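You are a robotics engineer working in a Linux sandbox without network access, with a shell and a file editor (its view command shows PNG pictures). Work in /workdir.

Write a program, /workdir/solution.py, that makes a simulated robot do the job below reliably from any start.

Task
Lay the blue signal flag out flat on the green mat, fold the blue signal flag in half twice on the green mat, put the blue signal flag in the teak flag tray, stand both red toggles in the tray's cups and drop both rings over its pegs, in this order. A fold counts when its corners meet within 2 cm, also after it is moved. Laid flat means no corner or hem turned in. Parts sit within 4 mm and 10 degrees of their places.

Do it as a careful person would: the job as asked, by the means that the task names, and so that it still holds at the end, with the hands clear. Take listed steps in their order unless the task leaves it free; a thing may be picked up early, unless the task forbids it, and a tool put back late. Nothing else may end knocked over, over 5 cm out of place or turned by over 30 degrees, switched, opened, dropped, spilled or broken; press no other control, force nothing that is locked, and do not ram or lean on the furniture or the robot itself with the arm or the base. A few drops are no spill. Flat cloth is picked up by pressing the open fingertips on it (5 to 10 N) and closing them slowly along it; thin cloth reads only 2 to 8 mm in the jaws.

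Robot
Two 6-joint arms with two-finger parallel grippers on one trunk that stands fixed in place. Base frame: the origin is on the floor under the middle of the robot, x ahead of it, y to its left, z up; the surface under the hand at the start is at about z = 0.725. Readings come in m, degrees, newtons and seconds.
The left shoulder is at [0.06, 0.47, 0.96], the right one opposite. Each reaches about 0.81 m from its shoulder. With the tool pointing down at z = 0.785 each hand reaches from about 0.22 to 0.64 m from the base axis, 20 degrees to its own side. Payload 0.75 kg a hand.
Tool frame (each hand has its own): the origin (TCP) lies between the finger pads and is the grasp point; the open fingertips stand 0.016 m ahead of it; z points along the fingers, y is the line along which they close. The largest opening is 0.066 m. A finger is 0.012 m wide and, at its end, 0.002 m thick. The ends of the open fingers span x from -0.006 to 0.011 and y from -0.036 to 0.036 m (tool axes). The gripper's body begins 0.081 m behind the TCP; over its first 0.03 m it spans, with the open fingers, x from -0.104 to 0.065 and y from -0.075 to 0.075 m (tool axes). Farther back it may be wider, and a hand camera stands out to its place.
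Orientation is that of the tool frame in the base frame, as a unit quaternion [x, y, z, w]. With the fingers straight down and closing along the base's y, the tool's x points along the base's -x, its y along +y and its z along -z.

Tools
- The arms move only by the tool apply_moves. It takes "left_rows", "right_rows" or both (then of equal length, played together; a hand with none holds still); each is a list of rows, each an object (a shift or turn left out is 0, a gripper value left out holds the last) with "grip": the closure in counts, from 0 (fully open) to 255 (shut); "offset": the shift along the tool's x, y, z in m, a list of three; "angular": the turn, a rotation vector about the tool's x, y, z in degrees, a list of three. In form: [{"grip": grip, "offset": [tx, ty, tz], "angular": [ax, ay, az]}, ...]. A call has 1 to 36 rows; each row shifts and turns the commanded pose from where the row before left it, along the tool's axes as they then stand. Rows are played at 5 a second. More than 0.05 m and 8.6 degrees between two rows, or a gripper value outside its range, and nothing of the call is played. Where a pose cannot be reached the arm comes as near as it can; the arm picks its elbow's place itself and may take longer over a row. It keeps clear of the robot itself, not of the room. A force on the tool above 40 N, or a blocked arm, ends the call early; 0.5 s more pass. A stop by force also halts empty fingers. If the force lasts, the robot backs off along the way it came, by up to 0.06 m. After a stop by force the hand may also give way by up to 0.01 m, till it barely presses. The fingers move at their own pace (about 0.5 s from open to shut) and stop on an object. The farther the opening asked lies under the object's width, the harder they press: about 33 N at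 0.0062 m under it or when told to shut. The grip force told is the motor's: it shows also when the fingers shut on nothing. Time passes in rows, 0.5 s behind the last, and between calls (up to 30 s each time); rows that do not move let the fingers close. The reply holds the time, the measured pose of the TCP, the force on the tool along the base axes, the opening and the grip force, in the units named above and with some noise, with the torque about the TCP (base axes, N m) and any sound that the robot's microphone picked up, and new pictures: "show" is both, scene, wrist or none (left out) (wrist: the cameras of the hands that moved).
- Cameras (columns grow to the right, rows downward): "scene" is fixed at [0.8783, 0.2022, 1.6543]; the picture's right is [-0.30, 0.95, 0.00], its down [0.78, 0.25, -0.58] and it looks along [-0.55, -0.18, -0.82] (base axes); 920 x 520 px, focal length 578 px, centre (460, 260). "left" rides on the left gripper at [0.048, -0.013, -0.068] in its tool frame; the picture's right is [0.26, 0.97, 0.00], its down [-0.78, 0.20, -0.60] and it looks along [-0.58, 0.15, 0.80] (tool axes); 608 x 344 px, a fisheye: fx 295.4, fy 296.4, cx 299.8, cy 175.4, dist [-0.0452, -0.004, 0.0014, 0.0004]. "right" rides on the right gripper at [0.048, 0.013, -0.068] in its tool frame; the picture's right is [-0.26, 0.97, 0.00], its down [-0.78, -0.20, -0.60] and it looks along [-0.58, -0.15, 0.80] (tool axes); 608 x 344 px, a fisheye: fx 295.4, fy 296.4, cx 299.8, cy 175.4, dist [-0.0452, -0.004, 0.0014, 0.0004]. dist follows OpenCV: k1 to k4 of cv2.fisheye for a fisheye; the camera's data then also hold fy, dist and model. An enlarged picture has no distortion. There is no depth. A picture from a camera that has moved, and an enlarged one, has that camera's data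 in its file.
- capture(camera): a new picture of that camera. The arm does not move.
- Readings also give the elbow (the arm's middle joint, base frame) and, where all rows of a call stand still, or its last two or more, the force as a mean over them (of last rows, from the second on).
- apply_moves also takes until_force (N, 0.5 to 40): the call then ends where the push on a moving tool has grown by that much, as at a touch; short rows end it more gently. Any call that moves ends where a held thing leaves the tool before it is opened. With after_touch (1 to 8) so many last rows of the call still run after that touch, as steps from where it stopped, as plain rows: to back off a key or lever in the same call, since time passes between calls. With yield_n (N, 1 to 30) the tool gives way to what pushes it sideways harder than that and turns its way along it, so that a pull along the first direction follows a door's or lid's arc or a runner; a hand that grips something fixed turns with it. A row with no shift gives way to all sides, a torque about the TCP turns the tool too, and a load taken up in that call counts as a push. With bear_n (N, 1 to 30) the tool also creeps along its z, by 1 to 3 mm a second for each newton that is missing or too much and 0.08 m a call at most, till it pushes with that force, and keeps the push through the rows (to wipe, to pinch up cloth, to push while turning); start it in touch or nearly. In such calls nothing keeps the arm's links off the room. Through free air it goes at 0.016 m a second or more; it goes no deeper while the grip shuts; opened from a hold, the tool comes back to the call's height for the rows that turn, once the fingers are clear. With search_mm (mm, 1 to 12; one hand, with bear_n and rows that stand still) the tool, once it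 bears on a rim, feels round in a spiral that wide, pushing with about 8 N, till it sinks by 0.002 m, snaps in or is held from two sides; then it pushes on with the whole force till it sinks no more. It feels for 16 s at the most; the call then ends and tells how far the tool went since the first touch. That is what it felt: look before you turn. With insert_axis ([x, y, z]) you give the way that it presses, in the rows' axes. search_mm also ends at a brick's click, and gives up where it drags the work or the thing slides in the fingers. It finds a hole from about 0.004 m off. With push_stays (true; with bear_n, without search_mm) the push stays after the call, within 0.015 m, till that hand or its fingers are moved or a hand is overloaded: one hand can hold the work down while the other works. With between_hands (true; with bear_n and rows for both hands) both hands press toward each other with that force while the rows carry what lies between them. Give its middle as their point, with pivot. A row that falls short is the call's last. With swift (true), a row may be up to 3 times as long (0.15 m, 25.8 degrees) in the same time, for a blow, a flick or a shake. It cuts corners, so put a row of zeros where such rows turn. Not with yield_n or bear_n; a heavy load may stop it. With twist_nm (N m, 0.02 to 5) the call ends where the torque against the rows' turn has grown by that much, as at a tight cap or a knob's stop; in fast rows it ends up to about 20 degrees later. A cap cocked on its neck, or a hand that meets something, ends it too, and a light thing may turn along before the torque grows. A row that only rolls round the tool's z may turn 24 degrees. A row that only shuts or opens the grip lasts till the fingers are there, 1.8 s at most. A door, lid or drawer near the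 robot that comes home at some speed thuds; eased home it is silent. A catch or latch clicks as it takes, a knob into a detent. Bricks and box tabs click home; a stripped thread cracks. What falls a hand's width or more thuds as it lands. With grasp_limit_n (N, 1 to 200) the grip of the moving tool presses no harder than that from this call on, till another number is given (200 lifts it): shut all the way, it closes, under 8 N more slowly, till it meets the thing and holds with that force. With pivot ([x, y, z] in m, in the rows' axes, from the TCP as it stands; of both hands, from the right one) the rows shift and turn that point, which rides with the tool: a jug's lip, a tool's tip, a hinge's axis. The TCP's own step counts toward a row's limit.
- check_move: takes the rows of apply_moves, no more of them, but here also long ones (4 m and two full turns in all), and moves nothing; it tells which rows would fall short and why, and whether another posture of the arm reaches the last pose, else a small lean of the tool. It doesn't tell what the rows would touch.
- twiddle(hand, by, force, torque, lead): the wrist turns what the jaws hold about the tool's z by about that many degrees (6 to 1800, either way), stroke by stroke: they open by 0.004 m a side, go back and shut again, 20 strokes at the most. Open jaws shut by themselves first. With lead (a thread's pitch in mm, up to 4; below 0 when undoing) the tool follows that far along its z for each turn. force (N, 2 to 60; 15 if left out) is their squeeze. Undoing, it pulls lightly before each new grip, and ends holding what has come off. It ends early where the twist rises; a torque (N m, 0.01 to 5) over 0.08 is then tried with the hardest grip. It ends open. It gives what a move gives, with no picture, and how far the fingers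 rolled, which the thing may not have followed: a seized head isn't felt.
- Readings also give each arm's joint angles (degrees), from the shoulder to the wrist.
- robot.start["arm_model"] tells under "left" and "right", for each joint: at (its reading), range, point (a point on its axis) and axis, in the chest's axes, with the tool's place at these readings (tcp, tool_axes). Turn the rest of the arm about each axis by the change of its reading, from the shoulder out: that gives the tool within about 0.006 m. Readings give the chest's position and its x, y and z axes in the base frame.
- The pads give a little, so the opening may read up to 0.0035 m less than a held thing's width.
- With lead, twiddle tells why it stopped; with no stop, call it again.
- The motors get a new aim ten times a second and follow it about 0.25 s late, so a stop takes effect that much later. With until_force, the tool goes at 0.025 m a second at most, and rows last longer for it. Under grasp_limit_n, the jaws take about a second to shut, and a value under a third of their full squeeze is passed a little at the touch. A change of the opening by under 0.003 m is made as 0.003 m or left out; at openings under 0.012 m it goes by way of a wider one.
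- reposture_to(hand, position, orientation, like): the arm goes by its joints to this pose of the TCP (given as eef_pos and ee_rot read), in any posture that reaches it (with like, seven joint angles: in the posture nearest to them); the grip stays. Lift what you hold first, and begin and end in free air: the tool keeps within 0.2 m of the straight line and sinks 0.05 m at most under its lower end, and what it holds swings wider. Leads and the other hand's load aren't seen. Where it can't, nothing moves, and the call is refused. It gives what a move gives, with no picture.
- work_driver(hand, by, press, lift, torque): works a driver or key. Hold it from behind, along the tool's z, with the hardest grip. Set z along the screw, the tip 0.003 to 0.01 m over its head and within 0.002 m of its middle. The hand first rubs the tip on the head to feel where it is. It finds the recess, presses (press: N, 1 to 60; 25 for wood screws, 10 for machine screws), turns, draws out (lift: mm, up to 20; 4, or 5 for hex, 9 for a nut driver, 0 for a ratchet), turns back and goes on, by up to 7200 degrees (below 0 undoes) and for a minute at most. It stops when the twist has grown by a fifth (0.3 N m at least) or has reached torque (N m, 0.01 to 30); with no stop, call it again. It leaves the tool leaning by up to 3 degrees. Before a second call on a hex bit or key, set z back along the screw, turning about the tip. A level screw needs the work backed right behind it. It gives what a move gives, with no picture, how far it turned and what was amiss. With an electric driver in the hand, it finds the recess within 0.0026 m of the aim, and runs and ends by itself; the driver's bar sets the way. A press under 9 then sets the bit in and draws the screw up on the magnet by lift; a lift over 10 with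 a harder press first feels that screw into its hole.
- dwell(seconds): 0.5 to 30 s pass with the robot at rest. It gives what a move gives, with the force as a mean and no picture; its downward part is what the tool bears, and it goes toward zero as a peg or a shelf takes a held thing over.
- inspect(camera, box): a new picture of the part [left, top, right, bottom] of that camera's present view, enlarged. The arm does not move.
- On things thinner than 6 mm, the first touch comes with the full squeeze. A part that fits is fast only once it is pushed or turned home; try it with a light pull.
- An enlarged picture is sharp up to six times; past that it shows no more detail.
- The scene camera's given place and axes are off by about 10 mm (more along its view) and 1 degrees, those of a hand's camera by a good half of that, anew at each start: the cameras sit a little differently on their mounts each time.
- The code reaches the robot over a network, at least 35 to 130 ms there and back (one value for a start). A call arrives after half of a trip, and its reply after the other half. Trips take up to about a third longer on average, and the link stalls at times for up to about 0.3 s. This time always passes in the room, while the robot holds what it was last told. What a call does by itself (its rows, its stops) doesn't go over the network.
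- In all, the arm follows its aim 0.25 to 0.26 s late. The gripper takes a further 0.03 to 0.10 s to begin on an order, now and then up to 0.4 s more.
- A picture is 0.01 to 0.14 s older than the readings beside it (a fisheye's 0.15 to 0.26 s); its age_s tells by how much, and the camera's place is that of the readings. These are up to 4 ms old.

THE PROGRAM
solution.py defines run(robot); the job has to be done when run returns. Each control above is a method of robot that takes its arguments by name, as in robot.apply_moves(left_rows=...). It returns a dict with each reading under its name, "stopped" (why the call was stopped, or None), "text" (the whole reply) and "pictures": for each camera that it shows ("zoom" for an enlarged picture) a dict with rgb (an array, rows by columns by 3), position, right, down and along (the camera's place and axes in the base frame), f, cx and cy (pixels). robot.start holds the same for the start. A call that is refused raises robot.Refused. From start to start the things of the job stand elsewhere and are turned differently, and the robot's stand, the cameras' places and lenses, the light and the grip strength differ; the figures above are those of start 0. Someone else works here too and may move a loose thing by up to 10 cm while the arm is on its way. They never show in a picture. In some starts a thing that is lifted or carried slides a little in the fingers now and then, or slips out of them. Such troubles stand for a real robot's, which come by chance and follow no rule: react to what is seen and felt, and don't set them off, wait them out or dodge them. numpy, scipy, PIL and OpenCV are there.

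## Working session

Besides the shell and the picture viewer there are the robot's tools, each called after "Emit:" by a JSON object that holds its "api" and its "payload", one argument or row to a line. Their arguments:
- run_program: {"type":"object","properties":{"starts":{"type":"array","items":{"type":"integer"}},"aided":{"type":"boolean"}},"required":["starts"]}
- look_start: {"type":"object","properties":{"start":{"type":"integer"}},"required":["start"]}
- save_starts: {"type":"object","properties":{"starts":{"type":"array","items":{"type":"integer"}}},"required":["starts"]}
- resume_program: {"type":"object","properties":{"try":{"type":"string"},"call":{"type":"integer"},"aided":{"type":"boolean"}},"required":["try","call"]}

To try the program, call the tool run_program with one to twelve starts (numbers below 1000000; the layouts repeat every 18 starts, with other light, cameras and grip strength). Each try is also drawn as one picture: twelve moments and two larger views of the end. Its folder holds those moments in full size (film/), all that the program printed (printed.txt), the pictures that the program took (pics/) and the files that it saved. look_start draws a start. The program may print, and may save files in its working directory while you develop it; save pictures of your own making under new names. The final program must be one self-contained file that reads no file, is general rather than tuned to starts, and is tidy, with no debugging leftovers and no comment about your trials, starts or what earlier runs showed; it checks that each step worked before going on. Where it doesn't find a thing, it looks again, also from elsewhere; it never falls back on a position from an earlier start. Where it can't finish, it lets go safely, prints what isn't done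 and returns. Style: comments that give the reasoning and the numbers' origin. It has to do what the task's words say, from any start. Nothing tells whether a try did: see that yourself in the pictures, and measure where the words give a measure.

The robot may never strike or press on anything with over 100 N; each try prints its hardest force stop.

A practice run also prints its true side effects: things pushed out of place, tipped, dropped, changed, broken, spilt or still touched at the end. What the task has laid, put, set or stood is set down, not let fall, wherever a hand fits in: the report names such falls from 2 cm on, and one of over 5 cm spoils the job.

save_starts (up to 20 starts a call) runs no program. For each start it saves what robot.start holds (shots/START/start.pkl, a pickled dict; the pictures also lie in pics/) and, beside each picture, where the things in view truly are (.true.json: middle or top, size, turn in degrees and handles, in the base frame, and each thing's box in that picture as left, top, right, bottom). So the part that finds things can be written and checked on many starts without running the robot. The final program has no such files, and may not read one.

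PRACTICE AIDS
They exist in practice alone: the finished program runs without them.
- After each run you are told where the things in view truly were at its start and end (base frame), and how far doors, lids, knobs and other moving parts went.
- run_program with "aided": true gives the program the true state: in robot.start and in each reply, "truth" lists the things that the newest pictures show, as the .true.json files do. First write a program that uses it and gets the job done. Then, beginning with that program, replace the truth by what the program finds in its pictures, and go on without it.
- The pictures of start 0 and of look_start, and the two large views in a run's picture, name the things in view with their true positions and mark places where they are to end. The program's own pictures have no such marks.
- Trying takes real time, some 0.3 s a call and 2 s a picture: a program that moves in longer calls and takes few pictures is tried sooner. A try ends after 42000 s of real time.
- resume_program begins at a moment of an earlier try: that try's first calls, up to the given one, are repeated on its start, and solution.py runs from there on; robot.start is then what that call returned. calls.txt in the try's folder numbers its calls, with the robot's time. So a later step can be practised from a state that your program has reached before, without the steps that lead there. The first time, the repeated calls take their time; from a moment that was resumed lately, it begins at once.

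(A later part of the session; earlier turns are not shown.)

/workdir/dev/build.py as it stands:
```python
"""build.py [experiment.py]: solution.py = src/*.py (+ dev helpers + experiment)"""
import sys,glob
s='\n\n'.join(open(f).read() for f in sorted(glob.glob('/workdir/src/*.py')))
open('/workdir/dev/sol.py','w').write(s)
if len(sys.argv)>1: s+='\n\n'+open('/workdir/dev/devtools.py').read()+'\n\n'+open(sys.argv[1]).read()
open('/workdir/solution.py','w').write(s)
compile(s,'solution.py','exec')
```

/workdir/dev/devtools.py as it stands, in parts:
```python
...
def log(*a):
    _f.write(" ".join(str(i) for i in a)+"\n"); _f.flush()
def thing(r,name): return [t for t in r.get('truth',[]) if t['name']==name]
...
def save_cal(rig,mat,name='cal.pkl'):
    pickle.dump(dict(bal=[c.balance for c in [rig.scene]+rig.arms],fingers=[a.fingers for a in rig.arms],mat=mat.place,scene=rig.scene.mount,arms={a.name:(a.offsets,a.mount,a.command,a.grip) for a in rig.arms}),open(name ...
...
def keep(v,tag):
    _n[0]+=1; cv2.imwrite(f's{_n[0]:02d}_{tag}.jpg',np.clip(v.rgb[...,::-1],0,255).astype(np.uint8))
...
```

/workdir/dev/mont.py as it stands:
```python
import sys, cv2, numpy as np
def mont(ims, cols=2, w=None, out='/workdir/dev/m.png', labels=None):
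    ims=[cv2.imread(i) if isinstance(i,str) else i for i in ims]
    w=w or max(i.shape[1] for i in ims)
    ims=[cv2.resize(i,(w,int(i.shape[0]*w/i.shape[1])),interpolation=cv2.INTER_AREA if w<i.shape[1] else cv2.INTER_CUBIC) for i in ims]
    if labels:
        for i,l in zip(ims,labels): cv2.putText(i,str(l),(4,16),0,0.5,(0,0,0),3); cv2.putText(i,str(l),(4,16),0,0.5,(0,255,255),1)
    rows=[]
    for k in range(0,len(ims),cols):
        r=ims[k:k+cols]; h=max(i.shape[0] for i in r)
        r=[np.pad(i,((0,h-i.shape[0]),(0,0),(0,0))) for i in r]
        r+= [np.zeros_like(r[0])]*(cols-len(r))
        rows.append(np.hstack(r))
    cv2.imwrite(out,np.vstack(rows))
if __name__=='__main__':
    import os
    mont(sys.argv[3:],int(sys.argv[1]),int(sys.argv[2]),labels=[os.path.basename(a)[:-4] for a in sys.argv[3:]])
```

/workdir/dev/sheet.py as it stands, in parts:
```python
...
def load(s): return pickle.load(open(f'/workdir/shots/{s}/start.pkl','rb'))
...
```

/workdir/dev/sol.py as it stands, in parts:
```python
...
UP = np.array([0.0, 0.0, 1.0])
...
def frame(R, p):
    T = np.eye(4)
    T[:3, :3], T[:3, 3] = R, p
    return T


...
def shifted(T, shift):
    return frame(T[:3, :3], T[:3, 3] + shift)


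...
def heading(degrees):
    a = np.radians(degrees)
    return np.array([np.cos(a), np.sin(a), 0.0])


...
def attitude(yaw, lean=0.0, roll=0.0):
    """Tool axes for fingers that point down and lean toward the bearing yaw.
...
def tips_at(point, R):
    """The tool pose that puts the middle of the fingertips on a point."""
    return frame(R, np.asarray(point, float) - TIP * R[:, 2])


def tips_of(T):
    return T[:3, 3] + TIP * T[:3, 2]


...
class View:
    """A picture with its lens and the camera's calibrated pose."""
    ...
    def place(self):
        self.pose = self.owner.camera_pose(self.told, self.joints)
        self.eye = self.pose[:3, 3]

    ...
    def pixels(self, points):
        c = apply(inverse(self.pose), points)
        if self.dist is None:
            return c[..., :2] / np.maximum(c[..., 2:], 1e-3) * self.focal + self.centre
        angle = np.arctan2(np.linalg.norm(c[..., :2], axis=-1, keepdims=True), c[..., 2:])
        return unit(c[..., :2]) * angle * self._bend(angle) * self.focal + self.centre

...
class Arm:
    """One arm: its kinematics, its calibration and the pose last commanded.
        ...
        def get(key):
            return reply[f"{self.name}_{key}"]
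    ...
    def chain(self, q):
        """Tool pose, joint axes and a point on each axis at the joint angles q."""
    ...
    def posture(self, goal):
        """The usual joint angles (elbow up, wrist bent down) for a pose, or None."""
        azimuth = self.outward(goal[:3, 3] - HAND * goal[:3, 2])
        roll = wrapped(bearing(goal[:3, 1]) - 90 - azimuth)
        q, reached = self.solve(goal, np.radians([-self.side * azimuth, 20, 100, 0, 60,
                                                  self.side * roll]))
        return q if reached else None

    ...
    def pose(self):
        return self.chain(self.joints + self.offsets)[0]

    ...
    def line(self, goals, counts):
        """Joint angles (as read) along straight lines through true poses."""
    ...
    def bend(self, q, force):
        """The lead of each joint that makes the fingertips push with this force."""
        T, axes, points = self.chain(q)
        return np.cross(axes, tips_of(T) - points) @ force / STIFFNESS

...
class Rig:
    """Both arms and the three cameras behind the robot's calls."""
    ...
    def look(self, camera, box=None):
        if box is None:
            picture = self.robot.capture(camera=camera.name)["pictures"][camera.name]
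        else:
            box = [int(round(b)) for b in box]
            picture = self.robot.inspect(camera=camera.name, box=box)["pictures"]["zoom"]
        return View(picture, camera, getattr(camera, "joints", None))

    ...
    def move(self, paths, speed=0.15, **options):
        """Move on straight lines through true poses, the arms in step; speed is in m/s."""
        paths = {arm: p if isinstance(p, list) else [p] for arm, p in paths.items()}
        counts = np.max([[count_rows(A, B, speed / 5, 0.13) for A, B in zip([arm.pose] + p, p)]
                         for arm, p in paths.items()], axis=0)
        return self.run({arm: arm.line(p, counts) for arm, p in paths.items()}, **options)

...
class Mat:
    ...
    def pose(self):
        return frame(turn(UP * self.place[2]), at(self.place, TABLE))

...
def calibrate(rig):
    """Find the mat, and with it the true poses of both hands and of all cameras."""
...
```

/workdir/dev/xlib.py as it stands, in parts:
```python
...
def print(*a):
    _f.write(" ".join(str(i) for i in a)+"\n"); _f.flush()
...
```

```bash
cd /workdir && cat > dev/layouts.py <<'E'
import json,numpy as np,cv2
ims=[]
for s in range(18):
    T=json.load(open(f'/workdir/shots/{s}/pics/000_scene.true.json'))['things']
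    im=np.full((310,620,3),255,np.uint8)
    def P(p): return (int(310-p[1]*500),int(310-(p[0]-0.12)*500))
    def rect(c,sx,sy,yaw,col):
        a=np.radians(yaw);R=np.array([[np.cos(a),-np.sin(a)],[np.sin(a),np.cos(a)]])
        cv2.polylines(im,[np.array([P(c[:2]+R@[i*sx/2,j*sy/2]) for i,j in((-1,-1),(1,-1),(1,1),(-1,1))])],True,col,1)
    for t in T:
        n=t['name'];c=np.array(t.get('centre',t.get('top',[0,0,0])))
        if n=='green mat': rect(c,0.38,0.46,0,(0,160,0)); rect(c,0.30,0.38,0,(255,200,200)); m=c
        if n=='blue signal flag': cv2.polylines(im,[np.array([P(p) for p in t['own_corners']])],True,(255,0,0),1)
        if n=='teak flag tray': rect(c,t['size'][0],t['size'][1],t['yaw'],(0,100,200))
        if n=='teak flag tray inside': rect(c,t['size'][0],t['size'][1],t['yaw'],(0,100,200))
        if n=='toggle board': rect(c,t['size'][0],t['size'][1],t['yaw'],(0,200,200))
        if n=='flag toggle': cv2.circle(im,P(c),5,(0,0,255),-1)
        if n=='halyard ring': cv2.circle(im,P(c),7,(90,90,90),2)
    cv2.line(im,P([0.2,1]),P([0.2,-1]),(0,0,0)); cv2.circle(im,P([0.13,.47]),3,(0,0,0));cv2.circle(im,P([0.13,-.47]),3,(0,0,0))
    cv2.putText(im,f'{s} mat {m[0]} {m[1]}',(5,20),0,0.6,(0,0,0),1); ims.append(im)
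cv2.imwrite('/workdir/dev/layouts.png',np.vstack([np.hstack(ims[i:i+3]) for i in range(0,18,3)]))
E
python3 dev/layouts.py
```

```text
(no output)
```

View /workdir/dev/layouts.png

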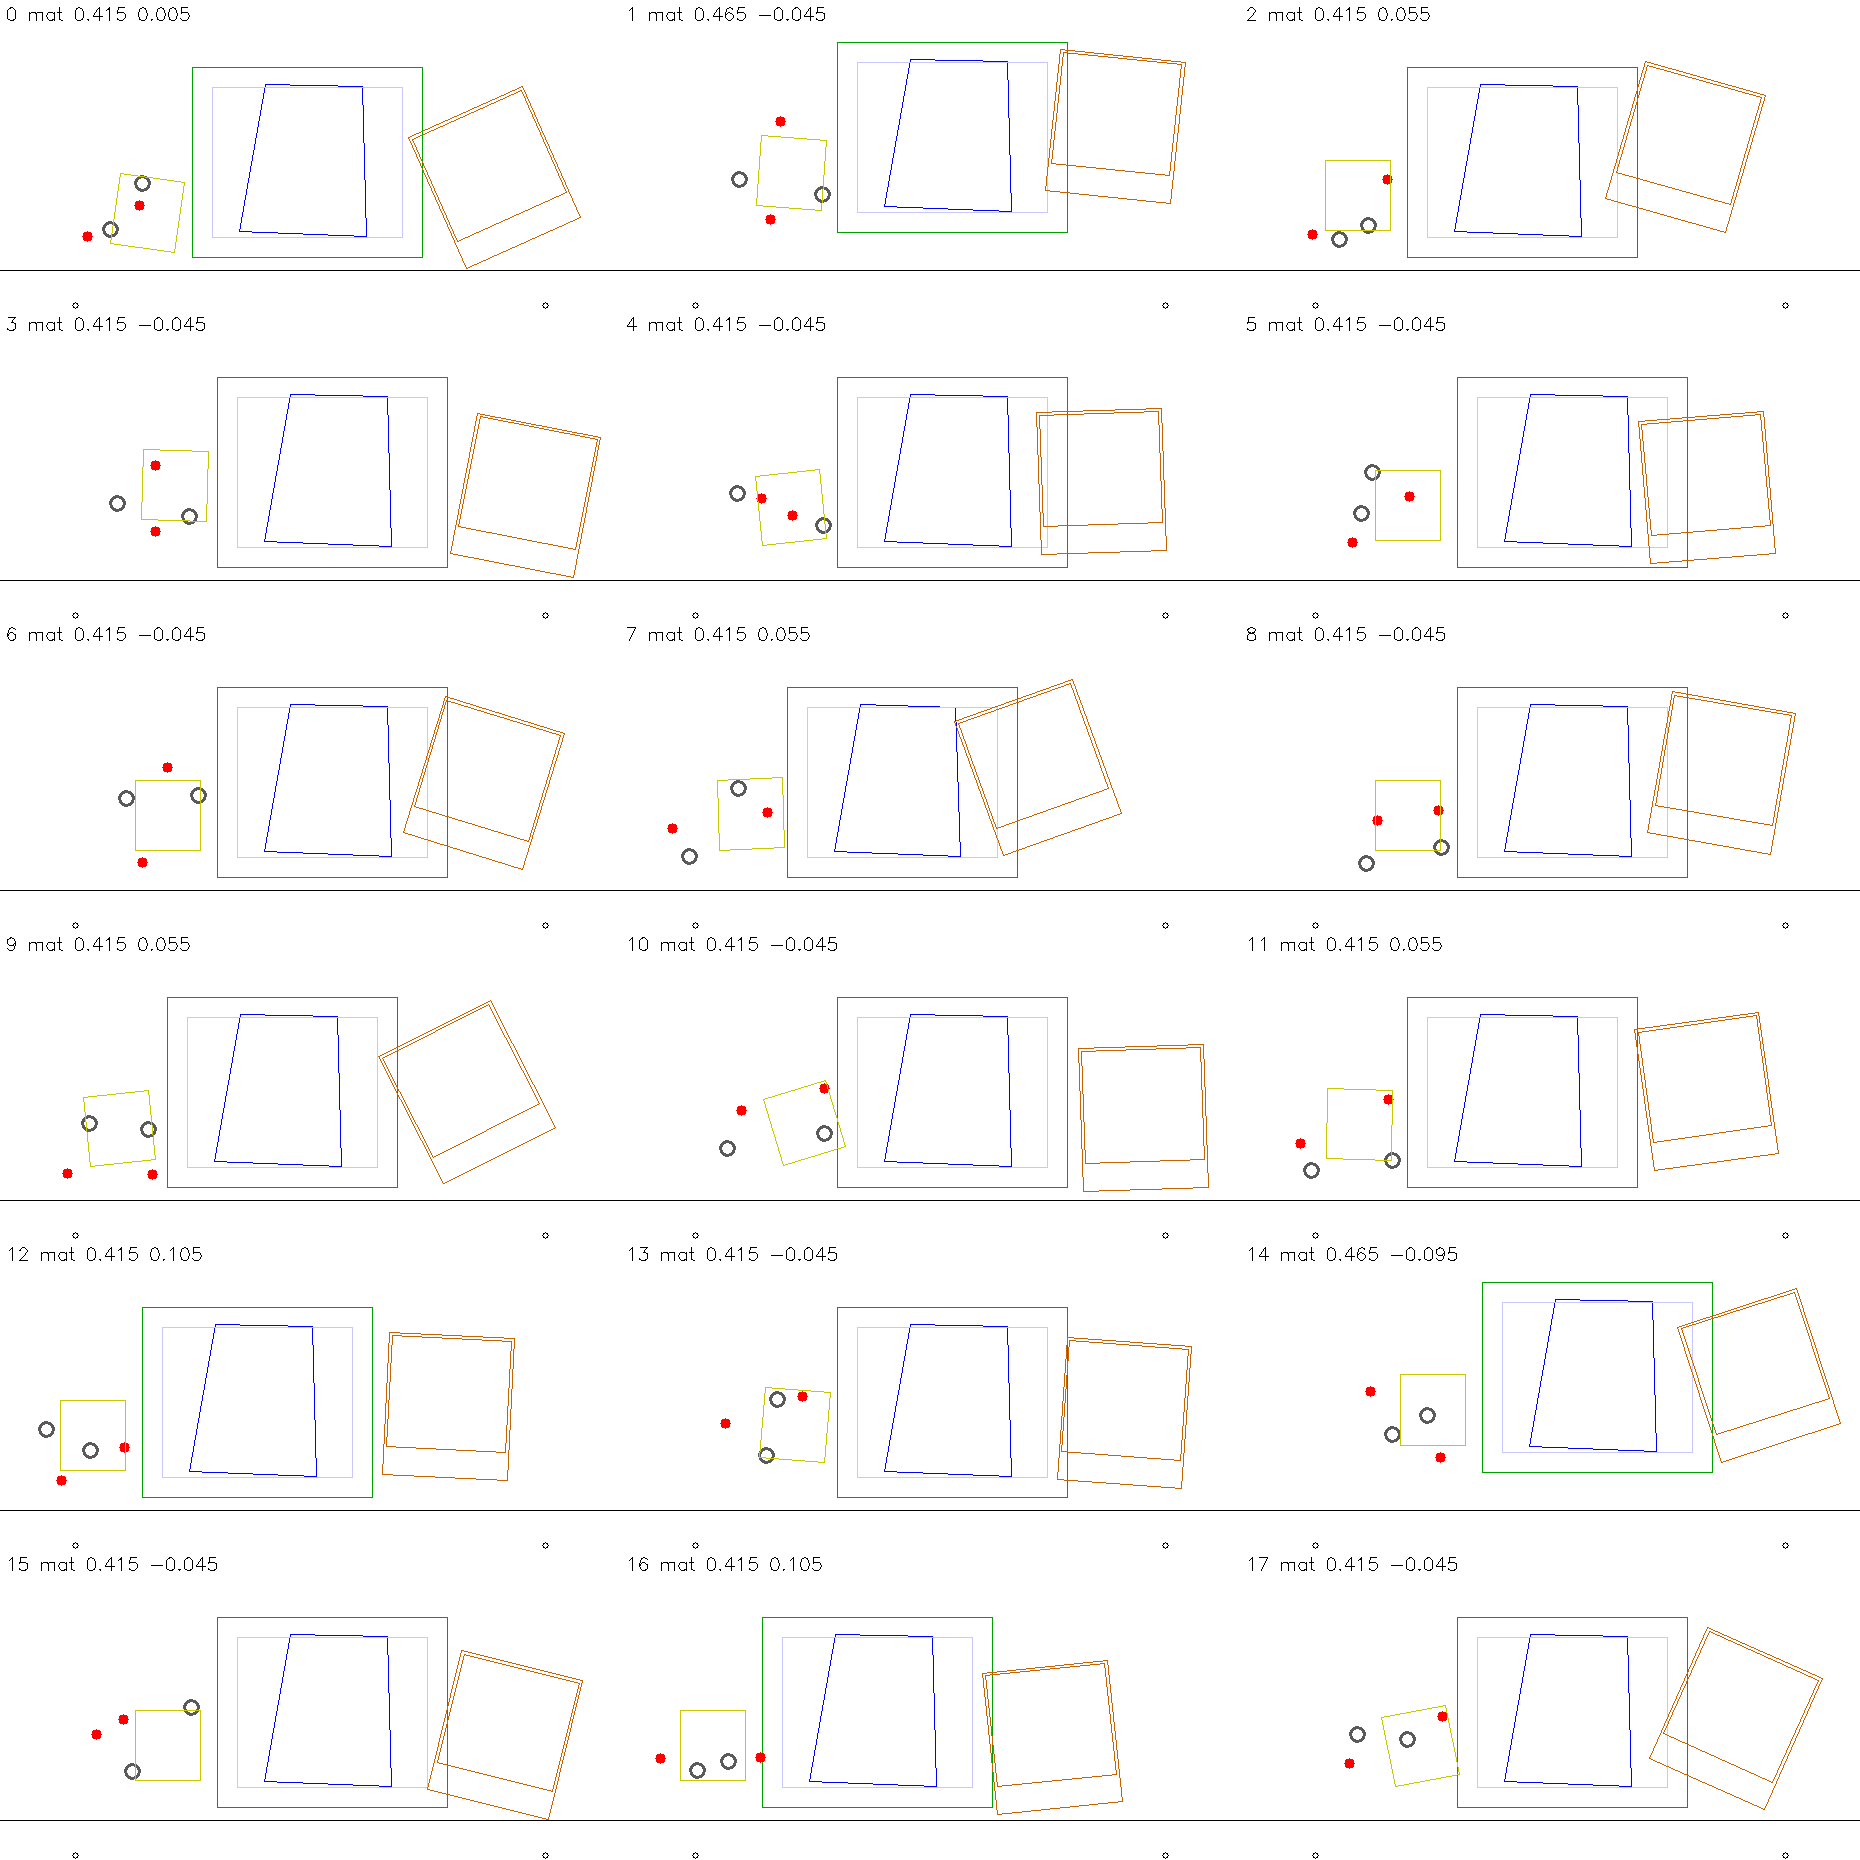

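```bash
cd /workdir && cat > dev/stiff2.py <<'E'
import sys,re,glob,pickle; sys.path.insert(0,'/workdir/dev')
from sol import *
st=pickle.load(open('/workdir/shots/0/start.pkl','rb'))
A={'l':Arm('left',st),'r':Arm('right',st)}
X=[]
for f in sorted(glob.glob('/workdir/runs/007_start*/log.txt')):
    V=int(f.split('start')[1].split('/')[0])//18
    rows=[l for l in open(f) if l.startswith(('down','bear'))]
    num=lambda s:np.array([float(x) for x in s.split()])
    P=[(l.split()[0],l.split()[1],num(re.search(r'tip \[(.*?)\]',l)[1]),num(re.search(r'F \[(.*?)\]',l)[1])) for l in rows]
    for k,(i,j) in enumerate([(0,2),(1,3),(4,6),(5,7),(8,9)]):
        F=[[5,5,3][V%3]]*2+[6,6,[6,10][V%2]]; F=F[k]
        a=A[P[i][1]]; T=tips_at(P[i][2],attitude(0 if k==4 else -90*a.side,10)); q=a.posture(T)
        if q is None: continue
        d=tips_of(a.chain(q+a.bend(q,-UP*F))[0])-tips_of(T)
        dz=P[j][2][2]-P[i][2][2]; dF=P[j][3]-P[i][3]
        X.append((k,F,-d[2]*1000,-dz*1000,dF[2],P[j][3][2]))
X=np.array(X); np.set_printoptions(precision=1,suppress=True)
for k in range(5): 
    x=X[X[:,0]==k]; print(k,'cmd',x[:,2].mean().round(1),'k',np.sort(x[:,4]/(x[:,2]-x[:,3])).round(2))
print(np.linalg.lstsq(np.c_[X[:,2],X[:,3],np.ones(len(X))],X[:,5],rcond=None))
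E
python3 dev/stiff2.py
```

```text
0 cmd 7.4 k [-0.1  0.1  0.8  0.8  0.8  0.8  0.8  0.9  0.9  1.3  1.7  1.8]
1 cmd 7.7 k [0.  0.3 0.4 0.5 0.5 0.7 0.7 0.8 0.8 0.9 0.9 1. ]
2 cmd 9.5 k [0.4 0.5 0.6 0.7 0.7 0.7 0.7 1.1 1.1 1.4 1.4 1.9]
3 cmd 9.6 k [0.7 0.7 0.8 0.8 0.8 0.8 0.9 0.9 1.  1.1 1.5 1.6]
4 cmd 16.7 k [0.3 0.4 0.5 0.5 0.6 0.6 0.6 0.7 0.7 0.8 1.4]
(array([ 0.6, -1.4,  6.1]), array([317.2]), np.int32(3), array([83.9, 11.5,  2.7]))
```

```bash
cd /workdir && for s in 18 180 198 126 36 90; do echo == $s; grep -m1 -B12 FLAT runs/007_start$s/log.txt | cut -c1-150; done; python3 dev/mont.py 4 480 $(for s in 0 18 36 54 72 90 108 126 144 162 180 198; do echo runs/007_start$s/s01_flat.jpg; done)
```

```text
== 18
down     r t26.1 tip [ 0.4215 -0.0876  0.7273] err [-0.7 -0.1  0.3] F [0.4 0.  5.2] w 0.0659 0.1 
bear     l t27.4 tip [0.4277 0.1046 0.727 ] err [ 0.2 -0.6  2. ] F [-0.9 -0.2  8.3] w 0.0658 0.0 
bear     r t27.4 tip [ 0.4217 -0.0878  0.7271] err [-0.5 -0.3  2.1] F [ 2.3  1.9 12. ] w 0.0659 0.1 
insets 0.012533176307544261 0.019674704129845285
drag     l t29.6 tip [0.4242 0.1812 0.727 ] err [-0.8 -0.8  0. ] F [ 3.8 -5.3  4.3] w 0.0659 0.1 
drag     r t29.6 tip [ 0.423  -0.1621  0.7267] err [-2.  -0.3 -0.4] F [4.8 6.  5.6] w 0.0659 0.0 
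   flag  [[0.27, 0.194, 0.725], [0.269, -0.182, 0.736], [0.563, -0.186, 0.725], [0.567, 0.19, 0.736]] open 0.99 top 0.736
drag     l t30.4 tip [0.4247 0.1816 0.7271] err [-0.3 -0.5  0.1] F [ 1.8 -2.5  3.4] w 0.0659 0.1 
drag     r t30.4 tip [ 0.4246 -0.1616  0.7272] err [-0.4  0.2  0.6] F [-4.2 -2.1  3.8] w 0.0659 0.1 
   flag  [[0.271, 0.192, 0.725], [0.274, -0.179, 0.741], [0.547, -0.182, 0.725], [0.567, 0.185, 0.74]] open 0.96 top 0.741
up       l t31.6 tip [0.4248 0.1821 0.7839] err [ 0.1  0.5 -3.2] F [-0.3  0.6 -2.9] w 0.0659 0.1 
up       r t31.6 tip [ 0.423  -0.1647  0.782 ] err [-1.6 -3.1 -5.2] F [-1.   0.  -3.1] w 0.0659 0.0 
   flag FLAT [[0.278, 0.18, 0.725], [0.269, -0.177, 0.737], [0.538, -0.19, 0.725], [0.57, 0.174, 0.736]] open 0.91 top 0.739
== 180
down     r t24.5 tip [ 0.4257 -0.0838  0.7317] err [2.7 3.  4.7] F [1.  1.5 1.7] w 0.0659 0.0 
bear     l t25.8 tip [0.4307 0.1032 0.7277] err [ 2.4 -2.5  2.7] F [-2.1  1.7  9.9] w 0.0659 0.0 
bear     r t25.8 tip [ 0.423  -0.0864  0.7274] err [0.  0.4 2.4] F [2.  2.3 4. ] w 0.0659 0.1 
insets 0.014099096662338877 0.020417024717454334
drag     l t27.9 tip [0.4236 0.179  0.7275] err [-1.4 -2.1 -0.3] F [ 5.7 -5.9  4.7] w 0.0659 0.1 
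drag     r t27.9 tip [ 0.4238 -0.1608  0.727 ] err [-1.2 -0.3 -0.4] F [5.8 5.9 1.2] w 0.0659 0.0 
   flag  [[0.266, 0.188, 0.725], [0.269, -0.184, 0.734], [0.527, -0.172, 0.725], [0.56, 0.164, 0.74]] open 0.89 top 0.753
drag     l t28.7 tip [0.4242 0.18   0.7276] err [-0.8 -1.   0.1] F [ 2.9 -3.8  1.5] w 0.0659 0.1 
drag     r t28.7 tip [ 0.4261 -0.159   0.7273] err [1.1 1.4 0.4] F [-2.6 -0.1  0.1] w 0.0659 0.0 
   flag  [[0.27, 0.188, 0.725], [0.273, -0.185, 0.734], [0.522, -0.17, 0.725], [0.56, 0.164, 0.741]] open 0.87 top 0.749
up       l t29.8 tip [0.4242 0.1796 0.785 ] err [ 0.  -0.4 -2.6] F [-1.1  0.2 -2.3] w 0.0659 0.1 
up       r t29.8 tip [ 0.4253 -0.1597  0.7857] err [-0.8 -0.6 -1.7] F [-1.8 -0.9 -3.4] w 0.0659 0.0 
   flag FLAT [[0.268, 0.182, 0.725], [0.275, -0.175, 0.736], [0.528, -0.173, 0.725], [0.561, 0.174, 0.738]] open 0.87 top 0.749
== 198
down     r t26.2 tip [ 0.4225 -0.0818  0.7274] err [0.4 5.1 0.4] F [-3.  -2.6  3.2] w 0.066 0.0 
bear     l t27.4 tip [0.4274 0.1041 0.7269] err [-0.1 -1.6  1.9] F [ 1.6 -1.7 10.4] w 0.0659 0.0 
bear     r t27.4 tip [ 0.4253 -0.079   0.7277] err [3.1 7.8 2.7] F [-5.7 -4.6  7.1] w 0.066 0.1 
insets 0.01360945513710591 0.027762086212618876
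drag     l t29.7 tip [0.4236 0.1801 0.7274] err [-1.4 -1.4  0.5] F [ 4.6 -4.   2.3] w 0.066 0.0 
drag     r t29.7 tip [ 0.427  -0.1476  0.7269] err [ 2.   5.5 -0.8] F [5.  5.  2.2] w 0.066 0.0 
   flag  [[0.266, 0.192, 0.725], [0.271, -0.173, 0.738], [0.566, -0.168, 0.725], [0.564, 0.182, 0.735]] open 0.97 top 0.76
drag     l t30.8 tip [0.4246 0.181  0.7272] err [-0.4 -0.5 -0.2] F [ 3.7 -3.8  1.1] w 0.066 0.2 
drag     r t30.8 tip [ 0.4258 -0.149   0.7267] err [ 0.8  4.1 -0.2] F [4.4 4.2 1.7] w 0.0659 0.0 
   flag  [[0.267, 0.185, 0.725], [0.271, -0.164, 0.748], [0.534, -0.173, 0.725], [0.561, 0.168, 0.737]] open 0.88 top 0.758
up       l t32.0 tip [0.4224 0.1836 0.7832] err [-2.1  2.6 -4. ] F [-0.3  0.1 -3.4] w 0.066 0.0 
up       r t32.0 tip [ 0.429  -0.1446  0.7838] err [ 3.2  4.4 -2.9] F [-0.3 -0.2 -2.7] w 0.066 0.1 
   flag FLAT [[0.266, 0.182, 0.725], [0.269, -0.171, 0.739], [0.534, -0.177, 0.725], [0.561, 0.169, 0.737]] open 0.89 top 0.755
== 126
down     r t25.8 tip [ 0.4238 -0.0833  0.7293] err [2.2 3.  2.3] F [0.6 0.8 1.8] w 0.066 0.0 
bear     l t27.1 tip [0.4287 0.1046 0.7273] err [ 1.7 -1.8  2.3] F [ 1.2 -2.1 10.1] w 0.066 0.0 
bear     r t27.1 tip [ 0.4241 -0.0837  0.7275] err [2.5 2.6 2.5] F [0.8 0.6 7.9] w 0.066 0.1 
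insets 0.01345062818448471 0.02249554890261065
drag     l t29.3 tip [0.4231 0.183  0.7272] err [-1.9  0.7 -0.1] F [ 4.4 -4.5  5.5] w 0.066 0.0 
drag     r t29.3 tip [ 0.4253 -0.1569  0.7267] err [ 0.3  0.9 -0.8] F [4.2 4.8 3.2] w 0.066 0.0 
   flag  [[0.27, 0.195, 0.725], [0.268, -0.181, 0.734], [0.564, -0.183, 0.725], [0.567, 0.19, 0.738]] open 0.99 top 0.738
drag     l t30.2 tip [0.4267 0.1821 0.7276] err [ 1.7 -0.2  0.4] F [-4.7  2.4  2.2] w 0.066 0.1 
drag     r t30.2 tip [ 0.4251 -0.1572  0.7268] err [0.1 0.6 0.1] F [5.4 3.1 4.7] w 0.066 0.1 
   flag  [[0.271, 0.191, 0.725], [0.269, -0.182, 0.739], [0.554, -0.19, 0.725], [0.569, 0.18, 0.737]] open 0.97 top 0.739
up       l t31.4 tip [0.425  0.1833 0.7822] err [-1.6  1.3 -5.4] F [-1.1  0.5 -3.3] w 0.066 0.0 
up       r t31.4 tip [ 0.4271 -0.1573  0.7849] err [ 1.9 -0.  -1.9] F [-0.5 -0.9 -1.9] w 0.066 0.1 
   flag FLAT [[0.27, 0.188, 0.725], [0.267, -0.183, 0.735], [0.553, -0.193, 0.725], [0.568, 0.18, 0.736]] open 0.97 top 0.741
== 36
down     r t25.5 tip [ 0.4237 -0.0849  0.7284] err [2.4 2.5 1.4] F [0.9 1.2 6.4] w 0.0661 0.1 
bear     l t26.6 tip [0.4282 0.1043 0.7275] err [ 1.5 -0.9  2.5] F [-0.6  0.3  8.2] w 0.0661 0.0 
bear     r t26.6 tip [ 0.4239 -0.0848  0.7283] err [2.6 2.6 3.3] F [-1.9 -0.9  8.8] w 0.0658 0.1 
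insets 0.012664483437710448 0.022523139469904703
drag     l t28.9 tip [0.4236 0.181  0.7273] err [-1.4 -1.  -0.2] F [ 4.6 -5.1  4.4] w 0.0661 0.1 
drag     r t28.9 tip [ 0.427  -0.1577  0.7275] err [ 2.   1.1 -0.8] F [3.7 4.5 3. ] w 0.0661 0.0 
   flag  [[0.27, 0.195, 0.725], [0.272, -0.181, 0.739], [0.57, -0.181, 0.725], [0.569, 0.186, 0.738]] open 1.0 top 0.739
drag     l t29.6 tip [0.4244 0.1828 0.7275] err [-0.6  0.9  0.2] F [-2.8  1.9  0.8] w 0.0661 0.0 
drag     r t29.6 tip [ 0.4251 -0.1593  0.7274] err [ 0.1 -0.5 -0. ] F [3.4 2.1 1.9] w 0.0658 0.1 
   flag  [[0.272, 0.196, 0.725], [0.271, -0.177, 0.742], [0.567, -0.185, 0.725], [0.57, 0.188, 0.737]] open 1.0 top 0.742
up       l t30.9 tip [0.4235 0.1833 0.7823] err [-0.9  0.4 -5.1] F [ 0.  -0.5 -3.2] w 0.0661 0.1 
up       r t30.9 tip [ 0.4262 -0.1593  0.784 ] err [ 1.1  0.  -3.4] F [-0.8 -0.6 -3.2] w 0.0661 0.0 
   flag FLAT [[0.27, 0.196, 0.725], [0.268, -0.177, 0.737], [0.565, -0.184, 0.725], [0.568, 0.19, 0.736]] open 1.0 top 0.74
== 90
down     r t25.0 tip [ 0.4206 -0.087   0.7273] err [-1.5  0.9  0.3] F [-3.2 -1.6  7.3] w 0.0659 0.0 
bear     l t26.2 tip [0.432  0.1005 0.7276] err [ 4.5 -4.2  2.6] F [-3.3  3.3  5.5] w 0.0659 0.1 
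bear     r t26.2 tip [ 0.4206 -0.0869  0.7274] err [-1.6  1.   2.4] F [ 0.9 -0.2  7.3] w 0.0659 0.1 
insets 0.01532428022116279 0.0210799118086136
drag     l t28.4 tip [0.4297 0.1755 0.7276] err [ 4.7 -3.2 -0.1] F [ 5.4 -4.3  3.7] w 0.0659 0.0 
drag     r t28.4 tip [ 0.4227 -0.1593  0.727 ] err [-2.3  1.6 -0.4] F [4.  4.4 3.2] w 0.0659 0.1 
   flag  [[0.272, 0.196, 0.725], [0.269, -0.181, 0.735], [0.568, -0.176, 0.725], [0.56, 0.132, 0.736]] open 0.93 top 0.772
drag     l t29.4 tip [0.4267 0.1781 0.7268] err [ 1.7 -0.7 -0.8] F [ 4.5 -2.9  0.8] w 0.0659 0.2 
drag     r t29.4 tip [ 0.4237 -0.1601  0.7269] err [-1.3  0.7 -0.1] F [2.6 2.5 4.3] w 0.0659 0.0 
   flag  [[0.272, 0.195, 0.725], [0.27, -0.182, 0.735], [0.569, -0.175, 0.725], [0.556, 0.136, 0.736]] open 0.93 top 0.771
up       l t30.5 tip [0.4293 0.1751 0.7826] err [ 2.6 -3.  -4.2] F [-0.8  0.9 -2.6] w 0.0659 0.1 
up       r t30.5 tip [ 0.4212 -0.1612  0.7839] err [-2.5 -1.1 -3. ] F [-1.8 -0.9 -3.3] w 0.0659 0.0 
   flag FLAT [[0.275, 0.199, 0.725], [0.27, -0.171, 0.737], [0.567, -0.164, 0.725], [0.554, 0.138, 0.736]] open 0.91 top 0.766
```

View /workdir/dev/m.png

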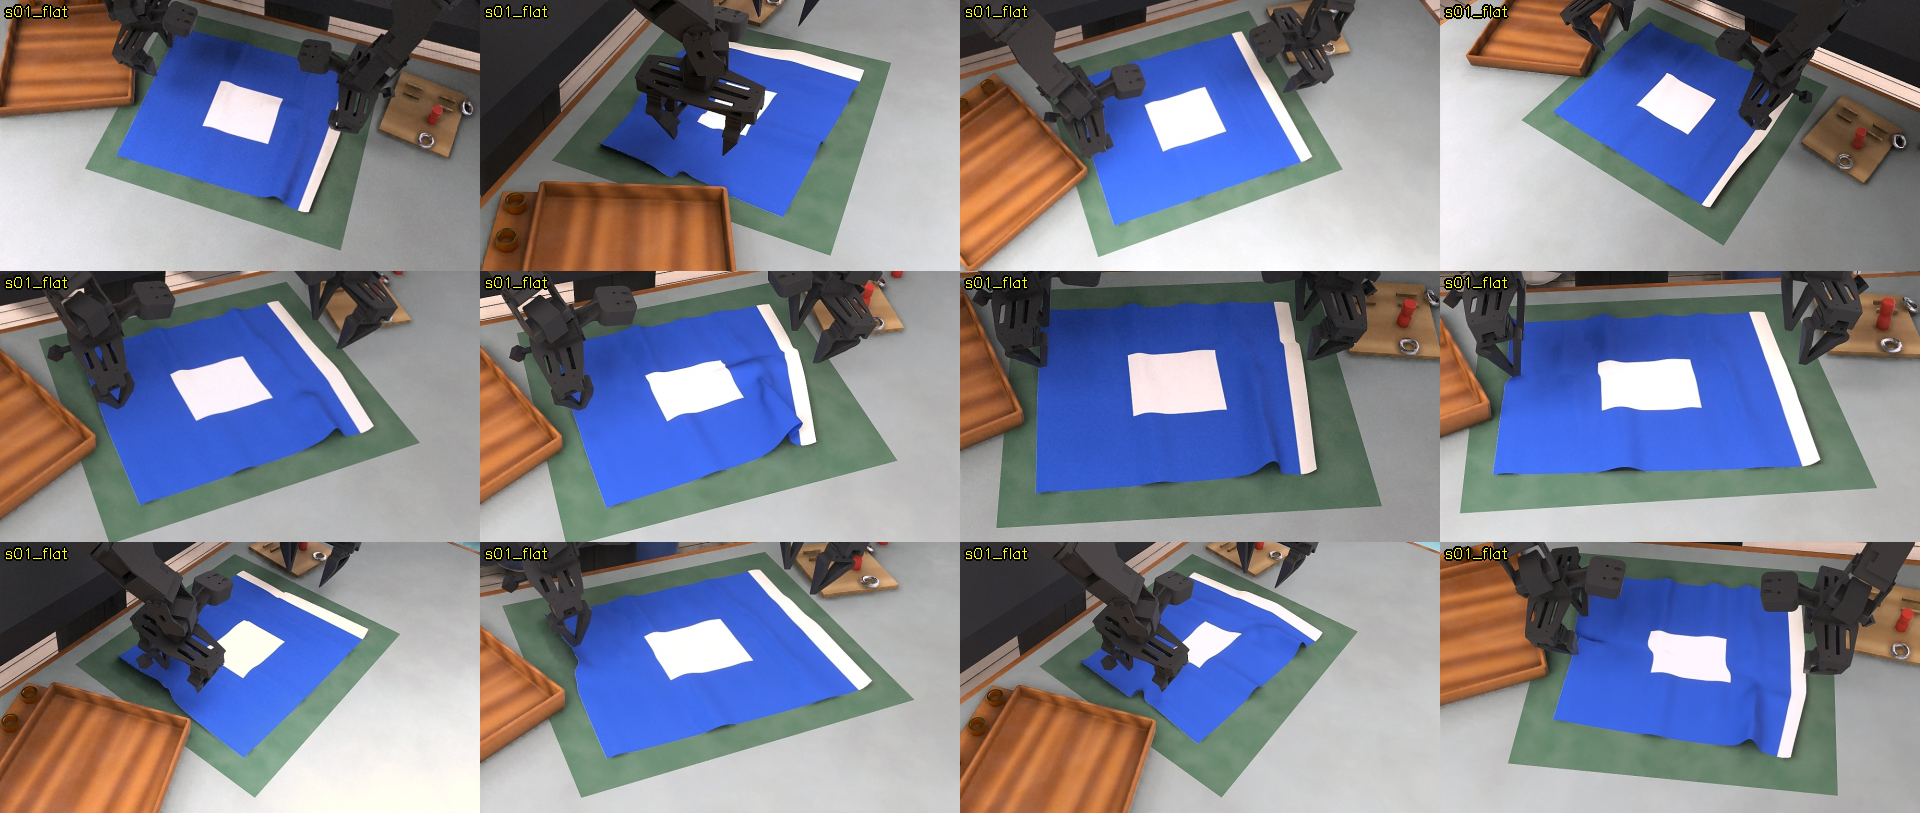

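```bash
cd /workdir && cat > dev/x5.py <<'E'
def pack(v): return dict(rgb=np.clip(v.rgb,0,255).astype(np.uint8),focal=v.focal,centre=v.centre,dist=v.dist,pose=v.pose)
def zoom(rig,cam,view,p,r):
    c=view.pixels(np.array(p)); d=np.linalg.norm(p-view.eye); h=r/d*view.focal[0]
    return rig.look(cam,[c[0]-h,c[1]-h,c[0]+h,c[1]+h])
def run(robot):
    rig=Rig(robot); L,R=rig.arms
    mat=calibrate(rig); save_cal(rig,mat); sv=rig.scene_view=View(robot.start['pictures']['scene'],rig.scene)
    off=np.r_[mat.place[:2]-thing(robot.start,'green mat')[0]['top'][:2],0]; log('mat',mat.place,off)
    out=[];parts=[]
    tray=thing(robot.start,'teak flag tray')[0]; a=tray['yaw']+90
    ledge=np.array(tray['centre'])+off-heading(a)*0.118; log('ledge',ledge,a)
    th=thing(robot.start,'flag toggle')+thing(robot.start,'halyard ring'); log(th)
    k=0
    for s,dz,yaw,lean in [(0.06,0.10,0,0),(-0.06,0.10,0,0),(0,0.15,a,-10),(0.08,0.07,60,20),(-0.05,0.07,-60,10)]:
        p=ledge+heading(a+90)*s
        t=np.array(th[k%4]['centre'])+off; k+=1
        rig.move({R:tips_at(p+UP*dz-heading(yaw)*0.02,attitude(yaw,lean)),L:tips_at(t+UP*0.08-heading(-20)*0.02,attitude(-20,0))},0.22,rest=2)
        v=rig.look(R); keep(v,'R'); parts.append(('R',pack(v))); 
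        try: z=zoom(rig,R,v,p,0.06); keep(z,'Rz'); parts.append(('Rz',pack(z)))
        except robot.Refused as e: log(e)
        v=rig.look(L); keep(v,'L'); parts.append(('L',pack(v)))
        try: z=zoom(rig,L,v,t,0.04); keep(z,'Lz'); parts.append(('Lz',pack(z)))
        except robot.Refused as e: log(e)
    rig.move({R:shifted(R.pose,UP*0.12),L:frame(attitude(0),[0.3,0.5,0.98])},0.22)
    for yaw,lean,roll in [(-110,0,0),(-60,0,0),(-10,0,0),(35,0,0),(80,0,0),(130,0,0),(175,0,0),(130,30,0),(60,55,0),(60,0,50),(10,50,0),(-30,20,50)]:
        T=frame(attitude(yaw,lean,roll),[0.44,-0.16,0.84]); rig.move({R:T},0.22,rest=1)
        c=sv.pixels(R.pose[:3,3]-0.1*R.pose[:3,2]); h=0.19/np.linalg.norm(R.pose[:3,3]-sv.eye)*sv.focal[0]
        v=rig.look(rig.scene,np.clip([c[0]-h,c[1]-h,c[0]+h,c[1]+h],0,[919,519,919,519])); keep(v,'hand'); out.append((pack(v),R.pose))
    pickle.dump((out,parts),open('hand.pkl','wb'))
E
python3 dev/build.py dev/x5.py && python3 dev/fake.py 0 | tail -3
```

```text
unreachable right [ 0.4637 -0.1823  0.8563]
unreachable right [ 0.4637 -0.1823  0.8563]
t 43.20000000000005
```

Emit:
{"api": "run_program", "payload": {
  "starts": [0,108,18],
  "aided": true
}}

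```text
start 0: the program ran to its end; ended at 68 s after 57 calls; force stops 0; side effects: none; picture: runs/008_start0/film.png
truly, at the start (base frame, m): blue signal flag middle [0.416, 0.02, 0.732], its own corners [[0.277, 0.141, 0.725], [0.268, -0.113, 0.736], [0.568, -0.105, 0.725], [0.572, 0.09, 0.727]], 63% lying open; green mat top [0.415, 0.005, 0.725], turned -90.0 degrees; teak flag tray inside top [0.408, -0.359, 0.731], turned -66.0 degrees; teak flag tray middle [0.385, -0.369, 0.741], turned -66.0 degrees; flag toggle middle [0.268, 0.445, 0.747], turned 27.0 degrees; halyard ring middle [0.282, 0.4, 0.735], turned -65.0 degrees; flag toggle middle [0.329, 0.341, 0.756], turned -42.0 degrees; halyard ring middle [0.374, 0.336, 0.737], turned -177.0 degrees; toggle board middle [0.314, 0.325, 0.733], turned -98.0 degrees
truly, at the end (base frame, m): blue signal flag middle [0.416, 0.02, 0.732], its own corners [[0.277, 0.141, 0.725], [0.268, -0.113, 0.736], [0.568, -0.105, 0.725], [0.572, 0.09, 0.727]], 63% lying open; green mat top [0.415, 0.005, 0.725], turned -90.0 degrees; teak flag tray inside top [0.408, -0.359, 0.731], turned -66.0 degrees; teak flag tray middle [0.385, -0.369, 0.741], turned -66.0 degrees; flag toggle middle [0.268, 0.445, 0.747], turned 27.0 degrees; halyard ring middle [0.282, 0.4, 0.735], turned -65.0 degrees; flag toggle middle [0.329, 0.341, 0.756], turned -42.0 degrees; halyard ring middle [0.374, 0.336, 0.737], turned -177.0 degrees; toggle board middle [0.314, 0.325, 0.733], turned -98.0 degrees

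start 108: the program ran to its end; ended at 71 s after 57 calls; force stops 0; side effects: none; picture: runs/008_start108/film.png
truly, at the start (base frame, m): blue signal flag middle [0.416, 0.02, 0.732], its own corners [[0.277, 0.141, 0.725], [0.268, -0.113, 0.736], [0.568, -0.105, 0.725], [0.572, 0.09, 0.727]], 63% lying open; green mat top [0.415, 0.005, 0.725], turned -90.0 degrees; teak flag tray inside top [0.408, -0.359, 0.731], turned -66.0 degrees; teak flag tray middle [0.385, -0.369, 0.741], turned -66.0 degrees; flag toggle middle [0.268, 0.445, 0.747], turned 27.0 degrees; halyard ring middle [0.282, 0.4, 0.735], turned -65.0 degrees; flag toggle middle [0.329, 0.341, 0.756], turned -42.0 degrees; halyard ring middle [0.374, 0.336, 0.737], turned -177.0 degrees; toggle board middle [0.314, 0.325, 0.733], turned -98.0 degrees
truly, at the end (base frame, m): blue signal flag middle [0.416, 0.02, 0.732], its own corners [[0.277, 0.141, 0.725], [0.268, -0.113, 0.736], [0.568, -0.105, 0.725], [0.572, 0.09, 0.727]], 63% lying open; green mat top [0.415, 0.005, 0.725], turned -90.0 degrees; teak flag tray inside top [0.408, -0.359, 0.731], turned -66.0 degrees; teak flag tray middle [0.385, -0.369, 0.741], turned -66.0 degrees; flag toggle middle [0.268, 0.445, 0.747], turned 27.0 degrees; halyard ring middle [0.282, 0.4, 0.735], turned -65.0 degrees; flag toggle middle [0.329, 0.341, 0.756], turned -42.0 degrees; halyard ring middle [0.374, 0.336, 0.737], turned -177.0 degrees; toggle board middle [0.314, 0.325, 0.733], turned -98.0 degrees

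start 18: the program ran to its end; ended at 70 s after 57 calls; force stops 0; side effects: none; picture: runs/008_start18/film.png
truly, at the start (base frame, m): blue signal flag middle [0.416, 0.02, 0.732], its own corners [[0.277, 0.141, 0.725], [0.268, -0.113, 0.736], [0.568, -0.105, 0.725], [0.572, 0.09, 0.727]], 63% lying open; green mat top [0.415, 0.005, 0.725], turned -90.0 degrees; teak flag tray inside top [0.408, -0.359, 0.731], turned -66.0 degrees; teak flag tray middle [0.385, -0.369, 0.741], turned -66.0 degrees; flag toggle middle [0.268, 0.445, 0.747], turned 27.0 degrees; halyard ring middle [0.282, 0.4, 0.735], turned -65.0 degrees; flag toggle middle [0.329, 0.341, 0.756], turned -42.0 degrees; halyard ring middle [0.374, 0.336, 0.737], turned -177.0 degrees; toggle board middle [0.314, 0.325, 0.733], turned -98.0 degrees
truly, at the end (base frame, m): blue signal flag middle [0.416, 0.02, 0.732], its own corners [[0.277, 0.141, 0.725], [0.268, -0.113, 0.736], [0.568, -0.105, 0.725], [0.572, 0.09, 0.727]], 63% lying open; green mat top [0.415, 0.005, 0.725], turned -90.0 degrees; teak flag tray inside top [0.408, -0.359, 0.731], turned -66.0 degrees; teak flag tray middle [0.385, -0.369, 0.741], turned -66.0 degrees; flag toggle middle [0.268, 0.445, 0.747], turned 27.0 degrees; halyard ring middle [0.282, 0.4, 0.735], turned -65.0 degrees; flag toggle middle [0.329, 0.341, 0.756], turned -42.0 degrees; halyard ring middle [0.374, 0.336, 0.737], turned -177.0 degrees; toggle board middle [0.314, 0.325, 0.733], turned -98.0 degrees
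```

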